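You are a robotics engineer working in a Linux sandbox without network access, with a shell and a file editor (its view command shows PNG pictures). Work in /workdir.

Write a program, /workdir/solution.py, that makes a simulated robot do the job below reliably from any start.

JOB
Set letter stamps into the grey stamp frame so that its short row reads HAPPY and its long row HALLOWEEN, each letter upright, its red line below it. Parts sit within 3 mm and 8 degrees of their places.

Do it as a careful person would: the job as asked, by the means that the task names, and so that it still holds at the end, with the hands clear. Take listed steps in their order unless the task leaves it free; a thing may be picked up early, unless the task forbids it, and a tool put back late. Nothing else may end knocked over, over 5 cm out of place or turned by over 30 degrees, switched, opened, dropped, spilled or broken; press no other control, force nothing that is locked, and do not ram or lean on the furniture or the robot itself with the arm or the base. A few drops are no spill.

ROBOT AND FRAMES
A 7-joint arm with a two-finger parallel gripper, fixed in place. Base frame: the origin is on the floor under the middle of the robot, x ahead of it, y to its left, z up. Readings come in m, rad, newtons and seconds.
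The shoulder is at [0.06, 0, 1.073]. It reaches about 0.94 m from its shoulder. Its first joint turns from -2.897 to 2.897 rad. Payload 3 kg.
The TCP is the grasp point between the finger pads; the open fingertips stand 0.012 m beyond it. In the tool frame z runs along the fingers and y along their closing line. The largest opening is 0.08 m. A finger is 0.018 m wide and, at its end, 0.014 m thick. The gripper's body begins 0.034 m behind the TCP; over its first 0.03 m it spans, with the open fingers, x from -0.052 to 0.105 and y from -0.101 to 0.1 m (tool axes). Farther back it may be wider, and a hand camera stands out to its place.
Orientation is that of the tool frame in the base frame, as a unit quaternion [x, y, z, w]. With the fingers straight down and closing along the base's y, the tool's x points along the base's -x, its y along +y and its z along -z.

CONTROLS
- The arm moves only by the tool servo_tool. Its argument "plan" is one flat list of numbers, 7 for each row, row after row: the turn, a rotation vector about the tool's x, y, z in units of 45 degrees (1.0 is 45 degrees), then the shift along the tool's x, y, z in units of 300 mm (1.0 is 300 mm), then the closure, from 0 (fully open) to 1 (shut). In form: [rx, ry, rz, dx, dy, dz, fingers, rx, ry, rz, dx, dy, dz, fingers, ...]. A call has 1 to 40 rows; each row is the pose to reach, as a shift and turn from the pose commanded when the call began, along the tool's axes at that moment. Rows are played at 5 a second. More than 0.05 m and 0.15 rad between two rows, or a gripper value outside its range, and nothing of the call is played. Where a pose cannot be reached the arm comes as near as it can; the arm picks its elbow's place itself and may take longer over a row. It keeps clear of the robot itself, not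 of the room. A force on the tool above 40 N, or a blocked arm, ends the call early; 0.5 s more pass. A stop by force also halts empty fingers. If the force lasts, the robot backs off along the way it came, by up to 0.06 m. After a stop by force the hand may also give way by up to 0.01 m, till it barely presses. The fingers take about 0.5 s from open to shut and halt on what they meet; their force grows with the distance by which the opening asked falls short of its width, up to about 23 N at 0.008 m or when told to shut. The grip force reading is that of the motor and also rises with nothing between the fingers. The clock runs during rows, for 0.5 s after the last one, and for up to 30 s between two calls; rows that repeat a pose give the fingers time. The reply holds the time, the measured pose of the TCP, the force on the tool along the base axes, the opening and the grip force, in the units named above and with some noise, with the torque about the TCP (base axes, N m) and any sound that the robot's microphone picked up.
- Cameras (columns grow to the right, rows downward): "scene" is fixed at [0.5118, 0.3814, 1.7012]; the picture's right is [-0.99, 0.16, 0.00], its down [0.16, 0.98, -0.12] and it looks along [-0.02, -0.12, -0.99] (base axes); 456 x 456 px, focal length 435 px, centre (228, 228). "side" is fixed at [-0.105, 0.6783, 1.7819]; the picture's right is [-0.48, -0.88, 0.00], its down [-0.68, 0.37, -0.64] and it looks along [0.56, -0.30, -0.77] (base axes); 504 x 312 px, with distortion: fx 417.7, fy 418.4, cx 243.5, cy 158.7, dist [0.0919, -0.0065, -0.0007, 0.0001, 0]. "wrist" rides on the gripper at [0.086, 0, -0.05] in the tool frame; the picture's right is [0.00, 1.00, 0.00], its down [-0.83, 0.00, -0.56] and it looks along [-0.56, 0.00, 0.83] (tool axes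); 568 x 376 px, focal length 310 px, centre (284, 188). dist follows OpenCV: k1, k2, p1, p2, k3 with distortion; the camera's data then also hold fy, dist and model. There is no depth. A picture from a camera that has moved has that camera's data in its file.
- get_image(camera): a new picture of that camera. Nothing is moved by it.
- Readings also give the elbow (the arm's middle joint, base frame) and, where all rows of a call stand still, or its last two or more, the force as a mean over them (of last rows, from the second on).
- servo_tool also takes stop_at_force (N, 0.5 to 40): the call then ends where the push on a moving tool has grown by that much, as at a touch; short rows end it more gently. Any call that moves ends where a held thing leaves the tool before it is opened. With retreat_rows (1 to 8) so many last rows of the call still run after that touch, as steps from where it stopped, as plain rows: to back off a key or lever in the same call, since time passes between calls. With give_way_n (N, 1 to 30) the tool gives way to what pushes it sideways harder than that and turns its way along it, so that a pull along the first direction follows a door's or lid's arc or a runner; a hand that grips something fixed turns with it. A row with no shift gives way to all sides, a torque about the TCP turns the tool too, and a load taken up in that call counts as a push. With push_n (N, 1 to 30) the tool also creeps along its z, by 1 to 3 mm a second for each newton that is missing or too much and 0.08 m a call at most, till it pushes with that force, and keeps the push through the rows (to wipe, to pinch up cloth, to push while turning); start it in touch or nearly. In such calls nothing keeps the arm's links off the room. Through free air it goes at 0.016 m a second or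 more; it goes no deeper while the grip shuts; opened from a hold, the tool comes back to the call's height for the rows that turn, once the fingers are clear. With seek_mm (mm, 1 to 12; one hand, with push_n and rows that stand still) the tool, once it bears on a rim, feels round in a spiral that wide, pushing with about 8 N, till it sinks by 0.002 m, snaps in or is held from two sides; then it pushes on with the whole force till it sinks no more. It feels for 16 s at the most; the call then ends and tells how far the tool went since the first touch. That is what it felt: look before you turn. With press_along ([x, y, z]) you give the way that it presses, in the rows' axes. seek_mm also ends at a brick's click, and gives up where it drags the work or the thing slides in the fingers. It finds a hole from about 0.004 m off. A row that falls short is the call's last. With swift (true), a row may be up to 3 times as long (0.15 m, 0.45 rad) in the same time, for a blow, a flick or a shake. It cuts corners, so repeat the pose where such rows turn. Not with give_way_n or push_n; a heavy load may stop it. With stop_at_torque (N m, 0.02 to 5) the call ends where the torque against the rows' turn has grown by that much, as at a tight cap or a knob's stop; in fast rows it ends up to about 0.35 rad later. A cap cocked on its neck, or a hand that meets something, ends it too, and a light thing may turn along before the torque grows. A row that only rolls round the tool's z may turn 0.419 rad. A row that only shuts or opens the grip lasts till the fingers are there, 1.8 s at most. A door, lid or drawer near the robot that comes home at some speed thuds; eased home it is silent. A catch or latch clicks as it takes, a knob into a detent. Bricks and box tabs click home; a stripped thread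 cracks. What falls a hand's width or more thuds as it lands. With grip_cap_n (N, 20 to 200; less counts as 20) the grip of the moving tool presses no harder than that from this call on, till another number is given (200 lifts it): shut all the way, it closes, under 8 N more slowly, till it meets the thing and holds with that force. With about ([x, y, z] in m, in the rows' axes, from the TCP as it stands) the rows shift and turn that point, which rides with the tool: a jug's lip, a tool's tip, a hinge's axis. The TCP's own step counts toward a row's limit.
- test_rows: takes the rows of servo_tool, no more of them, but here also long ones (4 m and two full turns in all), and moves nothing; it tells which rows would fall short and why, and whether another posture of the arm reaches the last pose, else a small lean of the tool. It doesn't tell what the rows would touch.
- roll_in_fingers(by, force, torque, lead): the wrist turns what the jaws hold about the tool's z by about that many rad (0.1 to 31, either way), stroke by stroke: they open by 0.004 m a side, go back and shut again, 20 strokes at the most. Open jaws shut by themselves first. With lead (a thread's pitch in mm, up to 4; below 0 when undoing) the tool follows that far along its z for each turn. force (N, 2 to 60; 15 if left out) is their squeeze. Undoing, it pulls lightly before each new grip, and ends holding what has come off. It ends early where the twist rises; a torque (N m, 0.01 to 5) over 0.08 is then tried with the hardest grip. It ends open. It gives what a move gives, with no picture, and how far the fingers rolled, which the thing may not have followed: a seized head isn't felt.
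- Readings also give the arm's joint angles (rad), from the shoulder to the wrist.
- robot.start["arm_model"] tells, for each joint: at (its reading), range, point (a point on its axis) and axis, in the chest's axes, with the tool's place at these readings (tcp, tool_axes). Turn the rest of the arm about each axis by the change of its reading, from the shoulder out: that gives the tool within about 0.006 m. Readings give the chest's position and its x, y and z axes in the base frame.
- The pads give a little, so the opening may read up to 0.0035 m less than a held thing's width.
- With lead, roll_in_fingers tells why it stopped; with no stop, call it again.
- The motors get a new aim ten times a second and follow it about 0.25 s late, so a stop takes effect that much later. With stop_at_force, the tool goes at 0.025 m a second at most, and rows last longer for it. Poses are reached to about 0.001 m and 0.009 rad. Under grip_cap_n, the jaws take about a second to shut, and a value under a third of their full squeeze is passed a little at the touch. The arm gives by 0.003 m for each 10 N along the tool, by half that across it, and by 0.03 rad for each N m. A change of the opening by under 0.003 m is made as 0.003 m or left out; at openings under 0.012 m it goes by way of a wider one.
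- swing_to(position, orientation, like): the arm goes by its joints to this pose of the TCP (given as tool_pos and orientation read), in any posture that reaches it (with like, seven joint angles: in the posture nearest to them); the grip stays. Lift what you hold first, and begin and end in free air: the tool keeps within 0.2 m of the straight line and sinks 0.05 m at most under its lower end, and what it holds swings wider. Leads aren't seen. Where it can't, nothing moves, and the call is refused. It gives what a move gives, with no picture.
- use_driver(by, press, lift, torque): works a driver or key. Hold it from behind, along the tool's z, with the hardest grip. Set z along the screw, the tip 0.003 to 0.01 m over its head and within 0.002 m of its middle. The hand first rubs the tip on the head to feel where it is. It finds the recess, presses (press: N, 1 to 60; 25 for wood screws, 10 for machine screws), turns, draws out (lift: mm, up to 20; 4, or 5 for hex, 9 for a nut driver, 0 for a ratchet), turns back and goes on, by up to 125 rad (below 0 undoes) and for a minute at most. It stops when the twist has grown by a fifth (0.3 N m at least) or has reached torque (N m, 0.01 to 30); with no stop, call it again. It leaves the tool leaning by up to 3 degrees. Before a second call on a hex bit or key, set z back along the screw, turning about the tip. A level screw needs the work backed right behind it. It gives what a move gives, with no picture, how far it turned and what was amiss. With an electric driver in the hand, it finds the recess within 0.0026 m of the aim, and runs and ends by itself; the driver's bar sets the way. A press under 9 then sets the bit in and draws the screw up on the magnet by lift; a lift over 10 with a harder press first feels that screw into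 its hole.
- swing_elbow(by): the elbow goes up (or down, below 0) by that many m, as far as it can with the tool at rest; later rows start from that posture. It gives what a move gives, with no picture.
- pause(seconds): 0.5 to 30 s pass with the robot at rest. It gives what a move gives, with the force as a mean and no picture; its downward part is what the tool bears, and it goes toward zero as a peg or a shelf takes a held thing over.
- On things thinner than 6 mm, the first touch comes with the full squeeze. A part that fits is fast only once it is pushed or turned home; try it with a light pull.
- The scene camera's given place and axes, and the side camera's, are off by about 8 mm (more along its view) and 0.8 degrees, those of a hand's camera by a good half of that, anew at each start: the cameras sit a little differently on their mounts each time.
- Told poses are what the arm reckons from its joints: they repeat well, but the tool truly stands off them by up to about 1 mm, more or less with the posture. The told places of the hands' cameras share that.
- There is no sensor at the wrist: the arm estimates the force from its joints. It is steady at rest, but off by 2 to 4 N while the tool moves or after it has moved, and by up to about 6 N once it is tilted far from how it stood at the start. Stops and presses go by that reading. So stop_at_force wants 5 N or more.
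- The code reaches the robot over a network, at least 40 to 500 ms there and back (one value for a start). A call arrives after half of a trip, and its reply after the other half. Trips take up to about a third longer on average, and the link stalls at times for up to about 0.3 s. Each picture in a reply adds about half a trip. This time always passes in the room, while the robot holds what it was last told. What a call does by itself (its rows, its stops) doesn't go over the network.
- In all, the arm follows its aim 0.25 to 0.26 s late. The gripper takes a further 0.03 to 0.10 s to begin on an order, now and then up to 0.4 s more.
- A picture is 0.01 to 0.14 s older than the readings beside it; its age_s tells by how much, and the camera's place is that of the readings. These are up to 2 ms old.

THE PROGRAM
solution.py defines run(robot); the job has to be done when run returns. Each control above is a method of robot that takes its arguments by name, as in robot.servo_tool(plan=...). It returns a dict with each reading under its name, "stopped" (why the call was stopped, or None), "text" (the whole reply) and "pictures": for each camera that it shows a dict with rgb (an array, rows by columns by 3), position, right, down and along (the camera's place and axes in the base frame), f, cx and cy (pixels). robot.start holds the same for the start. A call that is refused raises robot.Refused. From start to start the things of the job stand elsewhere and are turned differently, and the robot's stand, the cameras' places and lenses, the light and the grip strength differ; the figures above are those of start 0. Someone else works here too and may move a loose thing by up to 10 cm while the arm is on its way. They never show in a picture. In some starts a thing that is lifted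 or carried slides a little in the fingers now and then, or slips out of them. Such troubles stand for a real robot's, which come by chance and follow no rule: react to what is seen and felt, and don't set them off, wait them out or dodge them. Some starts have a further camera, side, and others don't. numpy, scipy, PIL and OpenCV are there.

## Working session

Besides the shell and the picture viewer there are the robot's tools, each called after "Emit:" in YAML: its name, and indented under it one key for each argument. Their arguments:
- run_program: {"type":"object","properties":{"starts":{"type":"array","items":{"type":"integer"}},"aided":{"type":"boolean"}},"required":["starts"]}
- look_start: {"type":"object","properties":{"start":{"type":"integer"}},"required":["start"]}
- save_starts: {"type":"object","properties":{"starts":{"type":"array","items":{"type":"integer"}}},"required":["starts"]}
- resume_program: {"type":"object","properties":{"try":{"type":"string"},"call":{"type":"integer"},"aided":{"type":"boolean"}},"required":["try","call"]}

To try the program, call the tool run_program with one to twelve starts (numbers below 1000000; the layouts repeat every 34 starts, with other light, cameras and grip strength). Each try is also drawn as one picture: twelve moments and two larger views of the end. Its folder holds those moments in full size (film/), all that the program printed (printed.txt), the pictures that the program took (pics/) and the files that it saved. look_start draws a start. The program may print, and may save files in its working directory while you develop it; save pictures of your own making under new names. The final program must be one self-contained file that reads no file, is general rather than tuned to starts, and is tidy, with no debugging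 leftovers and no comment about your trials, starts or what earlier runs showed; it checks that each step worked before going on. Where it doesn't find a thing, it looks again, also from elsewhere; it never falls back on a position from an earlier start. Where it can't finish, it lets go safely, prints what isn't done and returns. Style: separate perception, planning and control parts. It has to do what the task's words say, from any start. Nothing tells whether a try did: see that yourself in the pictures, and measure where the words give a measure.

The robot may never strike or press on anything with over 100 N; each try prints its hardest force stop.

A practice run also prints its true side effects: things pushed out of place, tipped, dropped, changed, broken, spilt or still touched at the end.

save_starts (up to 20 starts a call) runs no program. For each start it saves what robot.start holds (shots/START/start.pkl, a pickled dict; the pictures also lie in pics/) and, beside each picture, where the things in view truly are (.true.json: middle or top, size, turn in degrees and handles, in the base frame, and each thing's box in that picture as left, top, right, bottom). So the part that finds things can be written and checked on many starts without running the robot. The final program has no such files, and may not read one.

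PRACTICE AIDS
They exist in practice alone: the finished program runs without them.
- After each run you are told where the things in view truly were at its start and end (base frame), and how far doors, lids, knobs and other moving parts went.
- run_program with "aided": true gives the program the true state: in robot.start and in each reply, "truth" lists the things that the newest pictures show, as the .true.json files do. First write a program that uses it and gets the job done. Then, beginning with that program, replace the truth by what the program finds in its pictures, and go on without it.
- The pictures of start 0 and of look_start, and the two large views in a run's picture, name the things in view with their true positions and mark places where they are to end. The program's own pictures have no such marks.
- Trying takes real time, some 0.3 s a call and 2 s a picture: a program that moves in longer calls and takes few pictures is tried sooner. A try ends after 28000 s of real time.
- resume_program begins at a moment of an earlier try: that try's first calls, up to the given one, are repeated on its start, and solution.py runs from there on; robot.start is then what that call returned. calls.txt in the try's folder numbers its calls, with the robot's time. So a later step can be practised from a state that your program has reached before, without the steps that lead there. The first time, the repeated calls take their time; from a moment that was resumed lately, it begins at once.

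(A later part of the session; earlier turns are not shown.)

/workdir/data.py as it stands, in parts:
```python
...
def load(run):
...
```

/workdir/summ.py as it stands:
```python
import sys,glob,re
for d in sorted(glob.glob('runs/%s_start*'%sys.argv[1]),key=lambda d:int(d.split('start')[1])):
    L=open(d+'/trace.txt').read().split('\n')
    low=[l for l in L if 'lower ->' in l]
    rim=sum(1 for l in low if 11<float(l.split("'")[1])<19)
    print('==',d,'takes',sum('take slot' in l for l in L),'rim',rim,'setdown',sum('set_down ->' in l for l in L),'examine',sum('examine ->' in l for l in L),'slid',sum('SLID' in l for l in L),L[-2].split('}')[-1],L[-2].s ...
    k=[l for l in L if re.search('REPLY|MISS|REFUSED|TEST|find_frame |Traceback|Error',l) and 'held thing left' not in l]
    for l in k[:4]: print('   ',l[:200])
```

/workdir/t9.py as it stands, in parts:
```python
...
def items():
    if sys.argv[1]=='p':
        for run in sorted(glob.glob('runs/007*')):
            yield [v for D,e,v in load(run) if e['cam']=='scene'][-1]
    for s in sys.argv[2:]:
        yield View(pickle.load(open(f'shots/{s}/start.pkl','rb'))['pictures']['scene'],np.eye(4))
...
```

```bash
cd /workdir && cat src/h_kin.py src/i_room.py src/j_plan.py src/m_control.py
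```

```text
# ======================================================================================
# Planning: what the arm can reach and how it gets there
# ======================================================================================

SHOULDER = np.array([0.06, 0.0, 1.073])
ARM_LENGTH = 0.7175         # shoulder to wrist, all but stretched
WRIST_OFFSET = 0.088        # from the wrist to the tool's axis
WRIST_TO_TCP = 0.207        # along the tool's axis
TWIST_RANGE = np.array([-112, 202]) * DEG
FULL_OPENING = 80 * MM
FINGERS_DOWN = np.diag([-1.0, 1.0, -1.0])


def tool_pose(position, heading, lean=0.0):
    """The camera looks towards `heading`; a positive lean swings the fingertips that way too."""
    return make_pose(position, turn("z", heading) @ turn("y", -lean) @ FINGERS_DOWN)


def heading_of(tool):
    return np.arctan2(-tool[0, 1], tool[1, 1])


def lean_of(tool):
    return np.arctan2(-tool[2, 0], -tool[2, 2])


def azimuth_of(point):
    return np.arctan2(point[1] - SHOULDER[1], point[0] - SHOULDER[0])


def around_shoulder(azimuth, radius, z):
    return np.array([SHOULDER[0] + radius * np.cos(azimuth),
                     SHOULDER[1] + radius * np.sin(azimuth), z])


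def twist_of(tool):
    return wrap(heading_of(tool) - azimuth_of(place(tool)), TWIST_RANGE.mean())


def spare_reach(tool):
    x, y, z = transform(inv(tool), SHOULDER)
    return ARM_LENGTH - np.hypot(np.hypot(x, y) - WRIST_OFFSET, z + WRIST_TO_TCP)


def within_reach(tool, margin=0.0):
    radius, twist = flat_distance(place(tool), SHOULDER), twist_of(tool)
    outward_lean = lean_of(tool) * np.cos(twist)
    return (spare_reach(tool) > margin and radius > 0.3 and TWIST_RANGE[0] < twist < TWIST_RANGE[1]
            and outward_lean < np.interp(radius, [0.35, 0.6, 0.85], [25, 42, 70]) * DEG)


def may_flip(tool):
    """Whether a twist at this lean could lead the tool round the forearm's axis."""
    radius = flat_distance(place(tool), SHOULDER)
    return abs(lean_of(tool)) > np.interp(radius, [0.35, 0.6, 0.8], [5, 22, 60]) * DEG


def route(start, goal, stride=0.04):
    """Poses from start to goal on an arc round the shoulder, unwinding the wrist as needed."""
    def coordinates(tool):
        return np.array([azimuth_of(place(tool)), flat_distance(place(tool), SHOULDER), tool[2, 3],
                         twist_of(tool), lean_of(tool)])

    def pose_at(azimuth, radius, z, twist, lean):
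        tool = tool_pose(around_shoulder(azimuth, radius, z), azimuth + twist, lean)
        radius += 1.2 * min(spare_reach(tool), 0)
        return make_pose(around_shoulder(azimuth, radius, z), tool[:3, :3])

    def leg(first, last):
        azimuth, radius, z, twist, lean = last - first
        length = norm([azimuth * max(first[1], last[1]), radius, z])
        count = int(max(length / stride, np.hypot(azimuth + twist, lean) / 0.135)) + 1
        return [pose_at(*values) for values in np.linspace(first, last, count + 1)[1:]]
    stops = [coordinates(start), coordinates(goal)]
    if abs(twist_of(goal) - twist_of(start)) > 30 * DEG and (may_flip(start) or may_flip(goal)):
        stops[1:1] = [np.r_[(0.75 * near + 0.25 * far)[:3], near[3], 0]
                      for near, far in (stops, stops[::-1])]
    return list(chain(*map(leg, stops, stops[1:])))[:-1] + [goal]


def raised(tool, z):
    return shifted(tool, UP * max(z - tool[2, 3], 0))


def aiming_pose(mount, target, heading, lean, distance):
    """The tool pose that has the target in the hand camera's picture, well above the fingers."""
    tool = tool_pose((0, 0, 0), heading, lean)
    return shifted(tool, target - transform(tool @ mount, np.array([0, -0.2, 1]) * distance))


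# ======================================================================================
# Planning: keeping clear of things
# ======================================================================================

PASSING_HEIGHT = 54 * MM    # of the hand's or its load's lowest point, over the table
FINGER_PROFILE = [(12, 14), (4, 15), (-4, 18), (-12, 21), (-24, 26)]    # (z, thickness) in mm
CAMERA_PROFILE = [(48, -34), (64, -34), (80, -34), (93, -48), (105, -62)]   # (x, z) in mm
HAND_BODY = np.vstack([lattice(np.linspace(-32, 32, 6), np.linspace(-101, 101, 15), [-34]),
                       lattice([-54], np.linspace(-60, 60, 9), [-46]),
                       *[lattice([x], range(-26, 27, 13), [z]) for x, z in CAMERA_PROFILE]]) * MM


@lru_cache
def finger_points(opening):
    return np.array([[x * MM, side * (opening / 2 + share * thickness * MM), z * MM]
                     for side, x, share in product((-1, 1), (-9, -3, 3, 9), (0, 0.5, 1))
                     for z, thickness in FINGER_PROFILE])


def hand_points(tool, opening, hold=None):
    """Points on the undersides of the fingers, hand, camera and wrist, and of a held stamp."""
    inward = transform(inv(tool), SHOULDER) * [1, 1, 0]
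    inward /= norm(inward)
    axle = np.outer(np.linspace(-0.08, 0.08, 9), np.cross(UP, inward))
    wrist = transform(tool, inward * WRIST_OFFSET - UP * WRIST_TO_TCP + axle) - UP * 0.06
    load = [] if hold is None else [transform(hold, STAMP_CORNERS)]
    hand = np.vstack([finger_points(opening), HAND_BODY, *load])
    return np.vstack([transform(tool, hand), wrist])


class Obstacles:
    """The things on the bench as boxes, leaving out the stamp that is to be handled."""

    def __init__(self, bench, handled=None):
        self.bench = bench
        boxes = [(plate.pose, plate.shape.half, 0.0, plate.shape.height) for plate in bench.plates]
        boxes += [(stamp.pose, [HEAD / 2] * 2, HEAD / 2, HEAD + SHANK_LENGTH)
                  for stamp in bench.stamps if stamp is not handled]
        self.to_boxes = np.array([inv(pose @ make_pose(UP * (top - height / 2)))[:3]
                                  for pose, _, top, height in boxes])
        self.halves = np.array([[*half, height / 2] for _, half, _, height in boxes])

    def gap(self, points):
        """The least distance of the points from the plates and stamps."""
        local = np.tensordot(points, self.to_boxes[..., :3], (1, 2)) + self.to_boxes[..., 3]
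        return box_distance(local, self.halves).min()

    def clutter_gap(self, points):
        """The least distance of the points from unknown things, whose heights are a guess."""
        beside = self.bench.overview.at(self.bench.overview.from_clutter, points)
        heights = np.interp(-beside, (15 * MM, 60 * MM), CLUTTER_HEIGHTS)
        return np.maximum(beside - 5 * MM, points[:, 2] - self.bench.z - heights).min()

    def tightness(self, tool, opening, hold=None):
        """A cost for a pose near things: 0 with room to spare, infinite where it can't be taken."""
        if not within_reach(tool):
            return np.inf
        points = hand_points(tool, opening, hold)
        gap = self.gap(points)
        if gap < 0.7 * MM or points[:, 2].min() < self.bench.z + 1.8 * MM:
            return np.inf
        return (1.5 * max(1 - gap / (5 * MM), 0) + max(1 - self.clutter_gap(points) / (4 * MM), 0)
                + max(1 - spare_reach(tool) / (8 * MM), 0))

    def passable(self, tool, opening, hold=None):
        points = hand_points(tool, opening, hold)
        return (points[:, 2].min() >= self.bench.z + PASSING_HEIGHT
                and min(self.gap(points), self.clutter_gap(points)) > 10 * MM)

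    def above(self, tool, opening, hold=None):
        """The lowest pose straight over this one at which the hand may move sideways."""
        poses = [shifted(tool, UP * lift) for lift in np.arange(0, 0.2, 4 * MM)]
        return next((pose for pose in poses if self.passable(pose, opening, hold)), poses[-1])

    def passage(self, start, goal, opening, hold=None):
        """Poses that lead up, across as low as is safe, and down."""
        ends = [self.above(pose, opening, hold) for pose in (start, goal)]
        for z in min(end[2, 3] for end in ends) + np.arange(0, 0.15, 10 * MM):
            up, over = (raised(end, z) for end in ends)
            across = route(up, over)
            if all(self.passable(shifted(pose, UP * MM), opening, hold) for pose in across):
                break
        return [*route(start, up, 0.03), up, *across, over, *route(over, goal, 0.02)]


# ======================================================================================
# Planning: where to look from, how to grasp and where to put down
# ======================================================================================

LEAN_RANGE = np.array([-63, 39]) * DEG    # in which a stamp can be put on the table
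WIDE_PLAY, NARROW_PLAY = 16 * MM, 6 * MM  # by which the fingers open to let go


def plan_views(bench, mount, target, distance, like, count=1):
    """Poses that show the target: first one much like the pose `like`, then from other sides."""
    def effort(tool):
        return 0.25 * abs(twist_of(tool) - twist_of(like)) + abs(lean_of(tool) - lean_of(like))

    def novelty(tool):
        return min([norm(place(tool @ mount) - place(other @ mount)) for other in chosen] + [0.11])
    obstacles, chosen = Obstacles(bench), []
    heading = azimuth_of(target) + twist_of(like)
    options = [aiming_pose(mount, target, heading + twist, lean, distance)
               for twist, lean in lattice(range(0, 360, 20), (-36, -24, -12, 0, 12)) * DEG]
    options = [tool for tool in options
               if within_reach(tool, 6 * MM) and obstacles.passable(tool, FULL_OPENING)]
    while options and len(chosen) < count:
        chosen.append(min(options, key=lambda tool: effort(tool) - 30 * novelty(tool)))
    return chosen


def search_raster(bench):
    """Places that cover the table within reach, from the frame outward."""
    overview, offsets = bench.overview, lattice(range(-5, 6), range(-3, 4), [0]) * 0.1
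    offsets = sorted(offsets, key=lambda offset: norm(offset * [1, 2, 0]))
    return [point for point in transform(bench.frame.pose, offsets)
            if flat_distance(point, SHOULDER) < 0.92 and overview.at(overview.from_front, point) > 0
            and overview.at(overview.from_clutter, point) > -0.08]


@dataclass
class Grasp:
    tool: np.ndarray
    opening: float
    hold: np.ndarray    # the stamp's pose in the tool frame, once the fingers have shut
    cost: float


def squared(hold):
    """A stamp's pose in the tool frame after the pads have centred it and laid it flat."""
    across = transform(aligned(hold, 1), STAMP_CORNERS)[:, 1]
    return shifted(aligned(hold, 1), [0, -(across.min() + across.max()) / 2, 0])


def held_width(hold):
    return round(np.ptp(transform(hold, STAMP_CORNERS)[:, 1]), 3)


def upright_lean(hold, axis=2):
    """The tool's lean at which that axis of the held stamp points up."""
    return np.arctan2(-hold[0, axis], -hold[2, axis])


def resting_lean(hold):
    """The best lean at which to put a held stamp down, and a cost that is 0 if it then stands."""
    tilts, by_ends = np.arange(-180, 180, 2), abs(hold[1, 2]) > 0.5
    leans = wrap(upright_lean(hold, 0 if by_ends else 2) + tilts * DEG)
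    down = np.array([np.sin(leans), np.zeros_like(leans), np.cos(leans)])
    hand = np.vstack([finger_points(HEAD), HAND_BODY])
    clearance = (transform(hold, STAMP_CORNERS) @ down).max(axis=0) - (hand @ down).max(axis=0)
    quarters = np.round(tilts / 90)
    costs = ((4 if by_ends else 2.5 * quarters ** 2)
             + np.interp(np.abs(tilts - 90 * quarters), (0, 6, 8, 45), (0, 1, 3, 7))
             + np.where(clearance < 2.5 * MM, 20 - clearance / MM, 0))
    costs[(leans < LEAN_RANGE[0]) | (leans > LEAN_RANGE[1])] = np.inf
    return leans[costs.argmin()], costs.min()


def suits_slot(hold):
    """Whether the fingers would come beside the row, and the camera over its empty end."""
    return hold[1, 1] < -0.99 and abs(upright_lean(hold)) < 22 * DEG and hold[2, 3] > 3 * MM


def grasp_options(bench, stamp):
    """(cost, tool pose, opening) of the ways to take a stamp: by its head, or lying, by its ends.

    Unless it sits in a socket, the pads may meet it askew and turn it as they shut. That wants a
    deep grasp, since the mere fingertips would squeeze it out.
    """
    in_socket = stamp.letter and stamp.pose[2, 3] - bench.ground(place(stamp.pose)) < HEAD
    skews = [0] if in_socket else range(-30, 31, 10)
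    for (axis, width), side in product(zip(stamp.pose[:3, :3].T, STAMP_SIZE), (1, -1)):
        if abs(axis[2]) > 0.7:
            continue
        middle = transform(stamp.pose, UP * (HEAD - width) / 2)
        heading = np.arctan2(-side * axis[0], side * axis[1])
        for lean, skew in lattice(range(-50, 36, 5), skews) * DEG:
            centred = tool_pose(middle, heading + skew, lean)
            span = width * np.cos(skew) + HEAD * abs(np.sin(skew))
            cost = 1.5 * abs(lean) + (5 if stamp.letter else 9) * abs(skew)
            for x, z, play in product((0, -4, 4), (6, 8, 11, 13), (10, 5)):
                shallow = (abs(x) + z - 6) * (0.1 + 2 * skew ** 2)
                yield (cost + shallow + 0.04 * (10 - play),
                       centred @ make_pose([x * MM, 0, -z * MM]), span + play * MM)


def likeness(tool, other):
    """2 for the same pose, 1 for the same direction alone, 0 for quite another direction."""
    alike = max(1 - norm(tool[:3, :3] - other[:3, :3]) / 0.5, 0)
    return alike * (1 + (norm(place(tool) - place(other)) < 3 * MM))


def plan_grasp(bench, stamp, for_slot):
    """The best Grasp, or None. It favours a direct way to the slot, else standing the stamp up."""
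    if bench.hopeless(stamp.pose):
        return None
    obstacles, best = Obstacles(bench, stamp), None
    for cost, tool, opening in sorted(grasp_options(bench, stamp), key=lambda option: option[0]):
        limit = best.cost if best else 20
        if cost >= limit or not within_reach(tool):
            continue
        hold = squared(inv(tool) @ stamp.pose)
        cost += sum(1.2 * likeness(tool, failed) for failed in bench.failures_at(stamp.pose))
        if not (for_slot and suits_slot(hold)):
            cost += 1.2 + resting_lean(hold)[1]
        if cost < limit:
            cost += obstacles.tightness(tool, opening)
        if cost < limit:
            best = Grasp(tool, opening, hold, cost)
    return best


def choose_stamp(bench, slot):
    """The stamp to handle next for a slot, and its Grasp.

    That is one in the slot's way, else one with its letter, else a fallen one; or where that one
    is hemmed in, a neighbour.
    """
    def wanted(stamp):
        return stamp.letter == TEXT[slot]
    loose = [stamp for stamp in bench.loose_stamps() if stamp.letter in TEXT]
    in_the_way = [stamp for stamp in loose if bench.frame.outside(place(stamp.pose)) < 0
                  or flat_distance(place(stamp.pose), bench.frame.sockets[slot]) < 2 * HEAD]
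    due = in_the_way or list(filter(wanted, loose)) or [s for s in loose if not s.letter]
    neighbours = [other for stamp in due for other in bench.stamps_near(stamp.top, 2.5 * HEAD)
                  if other.letter in TEXT and other not in due]
    for stamps in (due, neighbours):
        plans = [(stamp, plan_grasp(bench, stamp, wanted(stamp))) for stamp in stamps]
        plans = [(stamp, grasp) for stamp, grasp in plans if grasp]
        if plans:
            return min(plans, key=lambda plan: plan[1].cost)
    return None, None


def resting_pose(bench, hold, spot, heading):
    """The tool pose at which the held stamp rests on the table with its head over the spot."""
    tool = tool_pose((0, 0, 0), heading, resting_lean(hold)[0])
    lowest = transform(tool @ hold, STAMP_CORNERS)[:, 2].min()
    return shifted(tool, np.r_[spot[:2] - place(tool @ hold)[:2], bench.z - lowest])


def plan_rests(bench, hold, start):
    """Open places (spot, heading) where a held stamp is easy to take again, best first."""
    obstacles, overview = Obstacles(bench), bench.overview
    room = np.minimum(overview.openness, overview.from_front - 25 * MM)[::12, ::12]
    spots = overview.grid.points[::12, ::12][room > 25 * MM]
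    costs = (flat_distance(spots, place(start)) + flat_distance(spots, place(bench.frame.pose))
             - 8 * np.minimum(room[room > 25 * MM], 55 * MM))
    twists = sorted(np.array([-90, 0, 90, 180]) * DEG, key=lambda t: abs(t - twist_of(start)))
    for spot in spots[np.argsort(costs)]:
        if not 0.38 < flat_distance(spot, SHOULDER) < 0.77 or obstacles.gap(spot[None]) < 30 * MM:
            continue
        for heading in azimuth_of(spot) + np.array(twists):
            tool = resting_pose(bench, hold, spot, heading)
            poses = [tool]
            if (tool @ hold)[2, 2] < 0.7:
                shank = -(tool @ hold)[:3, 2]
                poses.append(tool_pose(spot + UP * HEAD, np.arctan2(shank[1], shank[0]), 30 * DEG))
            if all(obstacles.tightness(pose, held_width(hold) + WIDE_PLAY) == 0 for pose in poses):
                yield spot, heading
                break


# ======================================================================================
# Control
# ======================================================================================

MOST_ROWS = 40
TOUCH_FORCE = 6.0


class Setback(Exception):
    """A step didn't go as planned, and the job has to take stock before it goes on."""


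class Arm:
    """The robot's controls in terms of poses and openings."""

    def __init__(self, robot):
        self.robot = robot
        self.reading = robot.start
        self.aim = self.pose    # the pose that the arm was last told to take
        self.asked_opening = self.opening
        self.told_mount = inv(self.pose) @ told_pose(self.picture("wrist"))
        self.corrections = {"wrist": np.eye(4), "scene": np.eye(4)}

    @property
    def pose(self):
        rotation = Rotation.from_quat(self.reading["orientation"]).as_matrix()
        return make_pose(self.reading["tool_pos"], rotation)

    @property
    def opening(self):
        return self.reading["opening"]

    @property
    def mount(self):
        """The hand camera's pose in the tool frame."""
        return self.told_mount @ self.corrections["wrist"]

    @property
    def contorted(self):
        """Whether the elbow or the forearm has turned so far that joints may reach their ends."""
        joints, wrist = self.reading["joint angles"], transform(self.aim, -UP * WRIST_TO_TCP)
        return abs(joints[0] - azimuth_of(wrist)) > 50 * DEG or abs(joints[4]) > 110 * DEG

    def picture(self, camera):
        return self.robot.get_image(camera=camera)["pictures"][camera]

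    def view(self, camera):
        picture = self.picture(camera)
        told = self.pose @ self.told_mount if camera == "wrist" else told_pose(picture)
        return View(picture, told, self.corrections[camera])

    def hide_fingers(self, view):
        for side in (-1, 1):
            finger = [[x, side * (self.opening / 2 + y), z] for x in (-10 * MM, 10 * MM)
                      for y, z in np.array([[0, 12], [15, 12], [0, -12], [28, -40]]) * MM]
            view.hide(transform(self.pose, finger), 4)
        return view

    def look(self):
        return self.hide_fingers(self.view("wrist"))

    def rows(self, poses):
        closure = np.clip(1 - self.asked_opening / FULL_OPENING, 0, 1)
        rows, turned = [], np.zeros(3)
        for pose in poses:
            shift, short_way = np.split(motion_vector(inv(self.aim) @ pose), 2)
            long_way = short_way * (1 - 2 * np.pi / (norm(short_way) + 1e-12))
            turned = min(short_way, long_way, key=lambda way: norm(way - turned))
            rows.append([*turned / (45 * DEG), *shift / 0.3, closure])
        return np.ravel(rows).tolist()

    def can_reach(self, goal):
        poses = route(self.aim, goal)[::-2][:MOST_ROWS][::-1]
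        try:
            reply = self.robot.test_rows(plan=self.rows(poses))
        except self.robot.Refused:
            return False
        return "row" not in str(reply.get("would fall short", ""))

    def follow(self, poses, **options):
        """Goes through the poses. Tells whether it arrived without a stop."""
        for first in range(0, len(poses), MOST_ROWS):
            part = poses[first:first + MOST_ROWS]
            try:
                self.reading = self.robot.servo_tool(plan=self.rows(part), **options)
            except self.robot.Refused as refusal:
                raise Setback(f"a move was refused ({refusal})") from refusal
            miss = motion_vector(inv(part[-1]) @ self.pose)
            if self.reading["stopped"] or norm(miss[:3]) > 6 * MM or norm(miss[3:]) > 3 * DEG:
                self.aim = self.pose
                return False
            self.aim = part[-1]
        return True

    def move(self, poses):
        """Like follow, to a pose in free air, where the reading shows what the arm aims at."""
        arrived = self.follow(poses)
        # A small miss is mostly friction in the joints, which the next move doesn't inherit.
        miss = motion_vector(inv(self.aim) @ self.pose)
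        self.aim = self.aim @ small_motion(miss * np.clip(norm(miss[:3]) / (1.5 * MM), 0.3, 1))
        return arrived

    def swing(self, goal):
        """Goes to a pose high over the table, ending with the elbow on top."""
        try:
            self.reading = self.robot.swing_to(
                position=place(goal).tolist(),
                orientation=Rotation.from_matrix(goal[:3, :3]).as_quat().tolist(),
                like=[azimuth_of(place(goal)), 0.0, 0.0, 2.2, 0.0, 0.9, -twist_of(goal)])
            self.aim = self.pose
        except self.robot.Refused:
            self.move(route(self.aim, goal))

    def lower(self, goal, touches=(0.0,), force=TOUCH_FORCE):
        """Feels its way down to the goal, slowly near the heights over it where it may touch.

        Gives the height over the goal at which it ended.
        """
        height = self.aim[2, 3] - goal[2, 3]
        poses = route(self.aim, shifted(goal, UP * height), 4 * MM)
        poses.append(poses[-1])
        while height > 0:
            near = any(-2 * MM < height - touch < 6 * MM for touch in touches)
            height = max(height - (1.5 if near else 4) * MM, 0)
            poses.append(shifted(goal, UP * height))
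        self.follow(poses, stop_at_force=force)
        return self.pose[2, 3] - goal[2, 3]

    def rise(self, height):
        goal = shifted(self.aim, UP * height)
        outward = (place(goal) - SHOULDER) * [1, 1, 0]
        self.move(route(self.aim, shifted(goal, 2 * min(spare_reach(goal), 0) * outward), 0.02))

    def grip(self, opening):
        self.asked_opening = opening
        self.follow([self.aim] * 3)
```

Emit:
run_program:
  starts: [237,239,250,251,253,258,260,267]

```text
start 237: the program ran to its end; ended at 566 s after 290 calls; force stops 0; side effects: none; picture: runs/028_start237/film.png
truly, at the start (base frame, m): stamp frame middle [0.447, 0.491, 0.748], turned -43.0 degrees; letter h stamp middle [0.119, 0.588, 0.757], turned 122.0 degrees; letter a stamp middle [0.334, 0.748, 0.757], turned 144.0 degrees; letter p stamp middle [0.323, 0.392, 0.757], turned 94.0 degrees; letter p stamp middle [0.593, 0.222, 0.764], turned -45.0 degrees; letter y stamp middle [0.164, 0.496, 0.757], turned 35.0 degrees; letter h stamp middle [0.655, 0.521, 0.757], turned 31.0 degrees; letter a stamp middle [0.788, 0.281, 0.757], turned 22.0 degrees; letter l stamp middle [0.357, 0.444, 0.757], turned 133.0 degrees; letter l stamp middle [0.626, 0.255, 0.764], turned -45.0 degrees; letter o stamp middle [0.253, 0.628, 0.764], turned -45.0 degrees; letter w stamp middle [0.294, 0.361, 0.757], turned 52.0 degrees; letter e stamp middle [0.415, 0.672, 0.757], turned 20.0 degrees; letter e stamp middle [0.379, 0.362, 0.757], turned -151.0 degrees; letter n stamp middle [0.593, 0.288, 0.764], turned 135.0 degrees; letter t stamp middle [0.22, 0.595, 0.764], turned -45.0 degrees
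truly, at the end (base frame, m): stamp frame middle [0.447, 0.491, 0.748], turned -43.0 degrees; letter h stamp middle [0.355, 0.55, 0.758], turned -43.0 degrees; letter a stamp middle [0.374, 0.532, 0.758], turned -43.0 degrees; letter p stamp middle [0.486, 0.493, 0.758], turned -43.0 degrees; letter p stamp middle [0.466, 0.511, 0.758], turned -43.0 degrees; letter y stamp middle [0.506, 0.474, 0.758], turned -44.0 degrees; letter h stamp middle [0.426, 0.548, 0.758], turned -43.0 degrees; letter a stamp middle [0.446, 0.53, 0.758], turned -43.0 degrees; letter l stamp middle [0.394, 0.513, 0.758], turned -43.0 degrees; letter l stamp middle [0.413, 0.495, 0.758], turned -43.0 degrees; letter o stamp middle [0.433, 0.476, 0.758], turned -44.0 degrees; letter w stamp middle [0.453, 0.457, 0.758], turned -44.0 degrees; letter e stamp middle [0.472, 0.439, 0.758], turned -44.0 degrees; letter e stamp middle [0.492, 0.421, 0.758], turned -43.0 degrees; letter n stamp middle [0.511, 0.402, 0.758], turned -43.0 degrees; letter s stamp middle [0.559, 0.255, 0.764], turned -45.0 degrees
[147] At letter 1 (H) of HALLOWEEN: the stamp slipped out of the fingers.
[290] Done: the frame reads HAPPY / HALLOWEEN.

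start 239: the program ran to its end; ended at 806 s after 374 calls; force stops 0; side effects: none; picture: runs/028_start239/film.png
truly, at the start (base frame, m): stamp frame middle [0.392, 0.489, 0.748], turned -47.0 degrees; letter h stamp middle [0.555, 0.556, 0.757], turned 161.0 degrees; letter a stamp middle [0.345, 0.687, 0.757], turned -105.0 degrees; letter p stamp middle [0.262, 0.752, 0.75], turned 153.0 degrees; letter p stamp middle [0.557, 0.257, 0.764], turned -45.0 degrees; letter y stamp middle [0.299, 0.721, 0.757], turned -62.0 degrees; letter h stamp middle [0.507, 0.584, 0.757], turned -101.0 degrees; letter a stamp middle [0.504, 0.179, 0.757], turned -106.0 degrees; letter l stamp middle [0.294, 0.464, 0.757], turned 77.0 degrees; letter l stamp middle [0.59, 0.291, 0.764], turned -45.0 degrees; letter o stamp middle [0.199, 0.646, 0.764], turned -48.0 degrees; letter w stamp middle [0.307, 0.396, 0.757], turned -26.0 degrees; letter e stamp middle [0.285, 0.78, 0.757], turned -24.0 degrees; letter e stamp middle [0.457, 0.563, 0.757], turned -134.0 degrees; letter n stamp middle [0.557, 0.324, 0.764], turned 135.0 degrees; letter s stamp middle [0.524, 0.291, 0.764], turned -45.0 degrees
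truly, at the end (base frame, m): stamp frame middle [0.392, 0.489, 0.748], turned -47.0 degrees; letter h stamp middle [0.303, 0.554, 0.758], turned -46.0 degrees; letter a stamp middle [0.323, 0.534, 0.758], turned -46.0 degrees; letter p stamp middle [0.431, 0.489, 0.758], turned -46.0 degrees; letter p stamp middle [0.413, 0.509, 0.758], turned -47.0 degrees; letter y stamp middle [0.45, 0.469, 0.758], turned -47.0 degrees; letter h stamp middle [0.375, 0.548, 0.758], turned -46.0 degrees; letter a stamp middle [0.394, 0.528, 0.758], turned -46.0 degrees; letter l stamp middle [0.341, 0.515, 0.758], turned -47.0 degrees; letter l stamp middle [0.359, 0.495, 0.758], turned -46.0 degrees; letter o stamp middle [0.378, 0.476, 0.758], turned -46.0 degrees; letter w stamp middle [0.397, 0.456, 0.758], turned -47.0 degrees; letter e stamp middle [0.434, 0.416, 0.758], turned -46.0 degrees; letter e stamp middle [0.415, 0.437, 0.758], turned -46.0 degrees; letter n stamp middle [0.452, 0.397, 0.758], turned -46.0 degrees; letter s stamp middle [0.524, 0.291, 0.764], turned -45.0 degrees
[373] Done: the frame reads HAPPY / HALLOWEEN.

start 250: the program ran to its end; ended at 608 s after 360 calls; force stops 0; side effects: none; picture: runs/028_start250/film.png
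truly, at the start (base frame, m): stamp frame middle [0.467, 0.373, 0.748], turned -45.0 degrees; letter h stamp middle [0.287, 0.277, 0.757], turned 33.0 degrees; letter a stamp middle [0.563, 0.5, 0.757], turned -106.0 degrees; letter p stamp middle [0.311, 0.339, 0.757], turned -53.0 degrees; letter p stamp middle [0.628, 0.116, 0.764], turned -45.0 degrees; letter y stamp middle [0.328, 0.656, 0.757], turned -162.0 degrees; letter h stamp middle [0.691, 0.355, 0.757], turned -64.0 degrees; letter a stamp middle [0.745, 0.292, 0.757], turned 33.0 degrees; letter l stamp middle [0.392, 0.646, 0.757], turned 102.0 degrees; letter l stamp middle [0.661, 0.149, 0.764], turned -45.0 degrees; letter o stamp middle [0.289, 0.522, 0.764], turned -45.0 degrees; letter w stamp middle [0.372, 0.262, 0.757], turned 118.0 degrees; letter e stamp middle [0.153, 0.39, 0.757], turned -10.0 degrees; letter e stamp middle [0.493, 0.492, 0.757], turned -25.0 degrees; letter n stamp middle [0.628, 0.182, 0.764], turned 135.0 degrees; letter s stamp middle [0.595, 0.149, 0.764], turned -45.0 degrees
truly, at the end (base frame, m): stamp frame middle [0.468, 0.373, 0.748], turned -45.0 degrees; letter h stamp middle [0.377, 0.436, 0.758], turned -45.0 degrees; letter a stamp middle [0.468, 0.412, 0.758], turned -46.0 degrees; letter p stamp middle [0.488, 0.393, 0.758], turned -45.0 degrees; letter p stamp middle [0.506, 0.373, 0.758], turned -46.0 degrees; letter y stamp middle [0.526, 0.354, 0.758], turned -45.0 degrees; letter h stamp middle [0.45, 0.432, 0.758], turned -45.0 degrees; letter a stamp middle [0.396, 0.417, 0.758], turned -45.0 degrees; letter l stamp middle [0.435, 0.378, 0.758], turned -45.0 degrees; letter l stamp middle [0.416, 0.398, 0.758], turned -45.0 degrees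; letter o stamp middle [0.454, 0.359, 0.758], turned -45.0 degrees; letter w stamp middle [0.472, 0.34, 0.758], turned -45.0 degrees; letter e stamp middle [0.491, 0.32, 0.758], turned -45.0 degrees; letter e stamp middle [0.51, 0.301, 0.758], turned -46.0 degrees; letter n stamp middle [0.529, 0.282, 0.758], turned -46.0 degrees; letter s stamp middle [0.595, 0.149, 0.764], turned -45.0 degrees
[80] At letter 3 (P) of HAPPY: the P is not where it stood.
[111] At letter 4 (P) of HAPPY: the stamp slipped out of the fingers.
[360] Done: the frame reads HAPPY / HALLOWEEN.

start 251: the program ran to its end; ended at 557 s after 288 calls; force stops 0; side effects: none; picture: runs/028_start251/film.png
truly, at the start (base frame, m): stamp frame middle [0.473, 0.428, 0.748], turned -41.0 degrees; letter h stamp middle [0.304, 0.361, 0.757], turned -45.0 degrees; letter a stamp middle [0.207, 0.453, 0.757], turned 122.0 degrees; letter p stamp middle [0.492, 0.542, 0.757], turned 115.0 degrees; letter p stamp middle [0.628, 0.187, 0.764], turned -45.0 degrees; letter y stamp middle [0.245, 0.38, 0.757], turned 87.0 degrees; letter h stamp middle [0.709, 0.378, 0.757], turned 111.0 degrees; letter a stamp middle [0.298, 0.417, 0.757], turned 87.0 degrees; letter l stamp middle [0.536, 0.675, 0.757], turned -39.0 degrees; letter l stamp middle [0.661, 0.22, 0.764], turned -45.0 degrees; letter o stamp middle [0.276, 0.593, 0.764], turned -46.0 degrees; letter w stamp middle [0.415, 0.35, 0.757], turned -80.0 degrees; letter e stamp middle [0.434, 0.671, 0.757], turned -7.0 degrees; letter e stamp middle [0.561, 0.579, 0.757], turned 8.0 degrees; letter n stamp middle [0.628, 0.253, 0.764], turned 135.0 degrees; letter s stamp middle [0.595, 0.22, 0.764], turned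 -45.0 degrees
truly, at the end (base frame, m): stamp frame middle [0.473, 0.428, 0.748], turned -41.0 degrees; letter h stamp middle [0.378, 0.484, 0.758], turned -41.0 degrees; letter a stamp middle [0.398, 0.466, 0.758], turned -41.0 degrees; letter p stamp middle [0.511, 0.432, 0.758], turned -41.0 degrees; letter p stamp middle [0.491, 0.449, 0.758], turned -41.0 degrees; letter y stamp middle [0.532, 0.414, 0.758], turned -40.0 degrees; letter h stamp middle [0.45, 0.485, 0.758], turned -42.0 degrees; letter a stamp middle [0.47, 0.467, 0.758], turned -41.0 degrees; letter l stamp middle [0.439, 0.431, 0.758], turned -41.0 degrees; letter l stamp middle [0.419, 0.449, 0.758], turned -41.0 degrees; letter o stamp middle [0.459, 0.413, 0.758], turned -41.0 degrees; letter w stamp middle [0.48, 0.395, 0.758], turned -41.0 degrees; letter e stamp middle [0.52, 0.36, 0.758], turned -41.0 degrees; letter e stamp middle [0.501, 0.378, 0.758], turned -41.0 degrees; letter n stamp middle [0.541, 0.342, 0.758], turned -41.0 degrees; letter s stamp middle [0.594, 0.22, 0.764], turned -45.0 degrees
[288] Done: the frame reads HAPPY / HALLOWEEN.

start 253: the program ran to its end; ended at 542 s after 300 calls; force stops 0; side effects: none; picture: runs/028_start253/film.png
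truly, at the start (base frame, m): stamp frame middle [0.407, 0.528, 0.748], turned -43.0 degrees; letter h stamp middle [0.326, 0.462, 0.757], turned -99.0 degrees; letter a stamp middle [0.267, 0.483, 0.757], turned 116.0 degrees; letter p stamp middle [0.147, 0.536, 0.757], turned 179.0 degrees; letter p stamp middle [0.559, 0.265, 0.764], turned -43.0 degrees; letter y stamp middle [0.42, 0.648, 0.757], turned 26.0 degrees; letter h stamp middle [0.41, 0.351, 0.757], turned -125.0 degrees; letter a stamp middle [0.747, 0.4, 0.757], turned -145.0 degrees; letter l stamp middle [0.318, 0.739, 0.75], turned -38.0 degrees; letter l stamp middle [0.592, 0.299, 0.764], turned -43.0 degrees; letter o stamp middle [0.218, 0.663, 0.764], turned -45.0 degrees; letter w stamp middle [0.694, 0.224, 0.757], turned -27.0 degrees; letter e stamp middle [0.394, 0.719, 0.757], turned -83.0 degrees; letter e stamp middle [0.617, 0.54, 0.757], turned -113.0 degrees; letter n stamp middle [0.557, 0.332, 0.764], turned 137.0 degrees; letter t stamp middle [0.185, 0.63, 0.764], turned -45.0 degrees
truly, at the end (base frame, m): stamp frame middle [0.407, 0.528, 0.748], turned -43.0 degrees; letter h stamp middle [0.314, 0.586, 0.758], turned -42.0 degrees; letter a stamp middle [0.335, 0.568, 0.758], turned -43.0 degrees; letter p stamp middle [0.426, 0.549, 0.758], turned -42.0 degrees; letter p stamp middle [0.446, 0.53, 0.758], turned -43.0 degrees; letter y stamp middle [0.466, 0.511, 0.758], turned -43.0 degrees; letter h stamp middle [0.387, 0.585, 0.758], turned -43.0 degrees; letter a stamp middle [0.406, 0.567, 0.758], turned -43.0 degrees; letter l stamp middle [0.374, 0.532, 0.758], turned -43.0 degrees; letter l stamp middle [0.354, 0.55, 0.758], turned -43.0 degrees; letter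 o stamp middle [0.393, 0.513, 0.758], turned -42.0 degrees; letter w stamp middle [0.414, 0.495, 0.758], turned -43.0 degrees; letter e stamp middle [0.453, 0.458, 0.758], turned -42.0 degrees; letter e stamp middle [0.433, 0.476, 0.758], turned -43.0 degrees; letter n stamp middle [0.473, 0.439, 0.758], turned -43.0 degrees; letter s stamp middle [0.525, 0.297, 0.764], turned -43.0 degrees
[300] Done: the frame reads HAPPY / HALLOWEEN.

start 258: the program ran to its end; ended at 617 s after 287 calls; force stops 0; side effects: none; picture: runs/028_start258/film.png
truly, at the start (base frame, m): stamp frame middle [0.627, 0.024, 0.748], turned -84.0 degrees; letter h stamp middle [0.435, 0.225, 0.757], turned 25.0 degrees; letter a stamp middle [0.703, 0.268, 0.75], turned -152.0 degrees; letter p stamp middle [0.518, 0.054, 0.757], turned 71.0 degrees; letter p stamp middle [0.532, -0.254, 0.764], turned -91.0 degrees; letter y stamp middle [0.463, 0.145, 0.757], turned -149.0 degrees; letter h stamp middle [0.416, 0.069, 0.757], turned 36.0 degrees; letter a stamp middle [0.456, -0.337, 0.757], turned 36.0 degrees; letter l stamp middle [0.62, 0.312, 0.764], turned -90.0 degrees; letter l stamp middle [0.579, -0.255, 0.764], turned -91.0 degrees; letter o stamp middle [0.573, 0.265, 0.764], turned -90.0 degrees; letter w stamp middle [0.409, -0.248, 0.757], turned -16.0 degrees; letter e stamp middle [0.474, 0.278, 0.757], turned -76.0 degrees; letter e stamp middle [0.402, -0.078, 0.757], turned 148.0 degrees; letter n stamp middle [0.579, -0.208, 0.764], turned 89.0 degrees; letter s stamp middle [0.532, -0.207, 0.764], turned -91.0 degrees
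truly, at the end (base frame, m): stamp frame middle [0.627, 0.024, 0.748], turned -84.0 degrees; letter h stamp middle [0.65, 0.08, 0.758], turned -85.0 degrees; letter a stamp middle [0.599, 0.102, 0.758], turned -84.0 degrees; letter p stamp middle [0.658, -0.001, 0.758], turned -84.0 degrees; letter p stamp middle [0.655, 0.027, 0.758], turned -85.0 degrees; letter y stamp middle [0.661, -0.027, 0.758], turned -84.0 degrees; letter h stamp middle [0.596, 0.129, 0.758], turned -84.0 degrees; letter a stamp middle [0.653, 0.053, 0.758], turned -84.0 degrees; letter l stamp middle [0.605, 0.048, 0.758], turned -84.0 degrees; letter l stamp middle [0.601, 0.075, 0.758], turned -84.0 degrees; letter o stamp middle [0.608, 0.022, 0.758], turned -84.0 degrees; letter w stamp middle [0.61, -0.005, 0.758], turned -84.0 degrees; letter e stamp middle [0.615, -0.059, 0.758], turned -84.0 degrees; letter e stamp middle [0.613, -0.032, 0.758], turned -84.0 degrees; letter n stamp middle [0.618, -0.086, 0.758], turned -84.0 degrees; letter s stamp middle [0.532, -0.207, 0.764], turned -91.0 degrees
[232] At letter 7 (E) of HALLOWEEN: the stamp slipped out of the fingers.
[287] Done: the frame reads HAPPY / HALLOWEEN.

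start 260: the program ran to its end; ended at 633 s after 290 calls; force stops 0; side effects: none; picture: runs/028_start260/film.png
truly, at the start (base frame, m): stamp frame middle [0.479, 0.515, 0.748], turned -45.0 degrees; letter h stamp middle [0.485, 0.644, 0.757], turned 80.0 degrees; letter a stamp middle [0.172, 0.624, 0.757], turned 101.0 degrees; letter p stamp middle [0.445, 0.666, 0.757], turned -81.0 degrees; letter p stamp middle [0.628, 0.257, 0.764], turned -45.0 degrees; letter y stamp middle [0.419, 0.71, 0.757], turned 10.0 degrees; letter h stamp middle [0.628, 0.551, 0.757], turned -104.0 degrees; letter a stamp middle [0.367, 0.39, 0.757], turned 16.0 degrees; letter l stamp middle [0.242, 0.754, 0.75], turned 40.0 degrees; letter l stamp middle [0.661, 0.291, 0.764], turned -45.0 degrees; letter o stamp middle [0.289, 0.663, 0.764], turned -45.0 degrees; letter w stamp middle [0.434, 0.428, 0.757], turned -99.0 degrees; letter e stamp middle [0.261, 0.548, 0.757], turned -116.0 degrees; letter e stamp middle [0.362, 0.513, 0.757], turned -121.0 degrees; letter n stamp middle [0.628, 0.324, 0.764], turned 135.0 degrees; letter s stamp middle [0.595, 0.291, 0.764], turned -45.0 degrees
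truly, at the end (base frame, m): stamp frame middle [0.479, 0.515, 0.748], turned -45.0 degrees; letter h stamp middle [0.389, 0.577, 0.758], turned -45.0 degrees; letter a stamp middle [0.408, 0.558, 0.758], turned -45.0 degrees; letter p stamp middle [0.499, 0.534, 0.758], turned -45.0 degrees; letter p stamp middle [0.519, 0.515, 0.758], turned -45.0 degrees; letter y stamp middle [0.538, 0.496, 0.758], turned -45.0 degrees; letter h stamp middle [0.461, 0.573, 0.758], turned -45.0 degrees; letter a stamp middle [0.48, 0.554, 0.758], turned -45.0 degrees; letter l stamp middle [0.446, 0.52, 0.758], turned -45.0 degrees; letter l stamp middle [0.427, 0.539, 0.758], turned -45.0 degrees; letter o stamp middle [0.465, 0.501, 0.758], turned -45.0 degrees; letter w stamp middle [0.485, 0.482, 0.758], turned -45.0 degrees; letter e stamp middle [0.523, 0.444, 0.758], turned -45.0 degrees; letter e stamp middle [0.503, 0.462, 0.758], turned -45.0 degrees; letter n stamp middle [0.541, 0.424, 0.758], turned -45.0 degrees; letter s stamp middle [0.595, 0.291, 0.764], turned -45.0 degrees
[290] Done: the frame reads HAPPY / HALLOWEEN.

start 267: the program ran to its end; ended at 491 s after 286 calls; force stops 0; side effects: none; picture: runs/028_start267/film.png
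truly, at the start (base frame, m): stamp frame middle [0.522, 0.559, 0.748], turned -54.0 degrees; letter h stamp middle [0.169, 0.646, 0.757], turned -89.0 degrees; letter a stamp middle [0.392, 0.765, 0.757], turned -105.0 degrees; letter p stamp middle [0.484, 0.435, 0.757], turned 57.0 degrees; letter p stamp middle [0.663, 0.293, 0.764], turned -45.0 degrees; letter y stamp middle [0.396, 0.82, 0.757], turned -57.0 degrees; letter h stamp middle [0.327, 0.559, 0.757], turned 54.0 degrees; letter a stamp middle [0.611, 0.185, 0.757], turned -141.0 degrees; letter l stamp middle [0.296, 0.473, 0.757], turned -108.0 degrees; letter l stamp middle [0.697, 0.326, 0.764], turned -45.0 degrees; letter o stamp middle [0.296, 0.697, 0.764], turned -50.0 degrees; letter w stamp middle [0.475, 0.35, 0.757], turned 95.0 degrees; letter e stamp middle [0.209, 0.576, 0.757], turned -48.0 degrees; letter e stamp middle [0.742, 0.51, 0.757], turned 50.0 degrees; letter n stamp middle [0.663, 0.359, 0.764], turned 135.0 degrees; letter t stamp middle [0.26, 0.666, 0.764], turned -50.0 degrees
truly, at the end (base frame, m): stamp frame middle [0.522, 0.559, 0.748], turned -54.0 degrees; letter h stamp middle [0.442, 0.634, 0.758], turned -54.0 degrees; letter a stamp middle [0.458, 0.612, 0.758], turned -54.0 degrees; letter p stamp middle [0.545, 0.576, 0.758], turned -53.0 degrees; letter p stamp middle [0.56, 0.554, 0.758], turned -54.0 degrees; letter y stamp middle [0.577, 0.532, 0.758], turned -54.0 degrees; letter h stamp middle [0.513, 0.619, 0.758], turned -54.0 degrees; letter a stamp middle [0.529, 0.598, 0.758], turned -53.0 degrees; letter l stamp middle [0.473, 0.591, 0.758], turned -54.0 degrees; letter l stamp middle [0.49, 0.569, 0.758], turned -54.0 degrees; letter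 o stamp middle [0.506, 0.548, 0.758], turned -54.0 degrees; letter w stamp middle [0.522, 0.525, 0.758], turned -53.0 degrees; letter e stamp middle [0.538, 0.504, 0.758], turned -54.0 degrees; letter e stamp middle [0.554, 0.482, 0.758], turned -54.0 degrees; letter n stamp middle [0.57, 0.46, 0.758], turned -53.0 degrees; letter s stamp middle [0.63, 0.326, 0.764], turned -45.0 degrees
[286] Done: the frame reads HAPPY / HALLOWEEN.
```

```bash
cd /workdir && python3 summ.py 028 && python3 - <<'E'
import glob,pickle,json,collections,numpy as np
ch=collections.Counter(); ks=collections.Counter()
for f in glob.glob('shots/*/start.pkl'):
    s=pickle.load(open(f,'rb'))
    ch[tuple(np.round(s['chest position'],3))]+=1
    for c,p in s['pictures'].items():
        ks[(c,tuple(sorted(k for k in p if k in('fy','dist','model'))))]+=1
print(ch); print(ks)
ks=collections.Counter(); fs=collections.defaultdict(list)
for d in glob.glob('runs/02[1-8]_start*'):
    for cam in('wrist','scene'):
        g=sorted(glob.glob(d+'/pics/*%s*.json'%cam))
        if g:
            j=json.load(open(g[0])); ks[(cam,tuple(sorted(j)))]+=1; fs[cam].append((j.get('f'),j.get('cx'),j.get('cy')))
print(ks)
for c in fs: print(c,np.min(fs[c],0),np.max(fs[c],0))
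E
```

```text
== runs/028_start237 takes 16 rim 0 setdown 1 examine 2 slid 0  cpu 53 real 434 290 566s
== runs/028_start239 takes 17 rim 0 setdown 3 examine 14 slid 0  cpu 181 real 639 373 806s
    23 35s   REFUSED swing_to it found no way there; nothing moved
== runs/028_start250 takes 19 rim 1 setdown 2 examine 2 slid 1  cpu 69 real 493 360 608s
== runs/028_start251 takes 16 rim 2 setdown 2 examine 1 slid 2  cpu 52 real 436 288 557s
== runs/028_start253 takes 17 rim 1 setdown 3 examine 2 slid 0  cpu 58 real 440 300 542s
== runs/028_start258 takes 16 rim 0 setdown 1 examine 2 slid 4  cpu 57 real 465 287 617s
== runs/028_start260 takes 16 rim 0 setdown 2 examine 2 slid 1  cpu 60 real 473 290 633s
== runs/028_start267 takes 16 rim 0 setdown 2 examine 0 slid 0  cpu 50 real 404 286 491s
Counter({(np.float64(0.0), np.float64(-0.0), np.float64(1.073)): 54})
Counter({('scene', ()): 54, ('wrist', ()): 54, ('side', ('dist', 'fy', 'model')): 54})
Counter({('wrist', ('age_s', 'along', 'cx', 'cy', 'down', 'f', 'position', 'right')): 57, ('scene', ('age_s', 'along', 'cx', 'cy', 'down', 'f', 'position', 'right')): 56})
wrist [310.5 284.  188. ] [310.5 284.  188. ]
scene [402.7 228.  228. ] [626.4 228.  228. ]
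```

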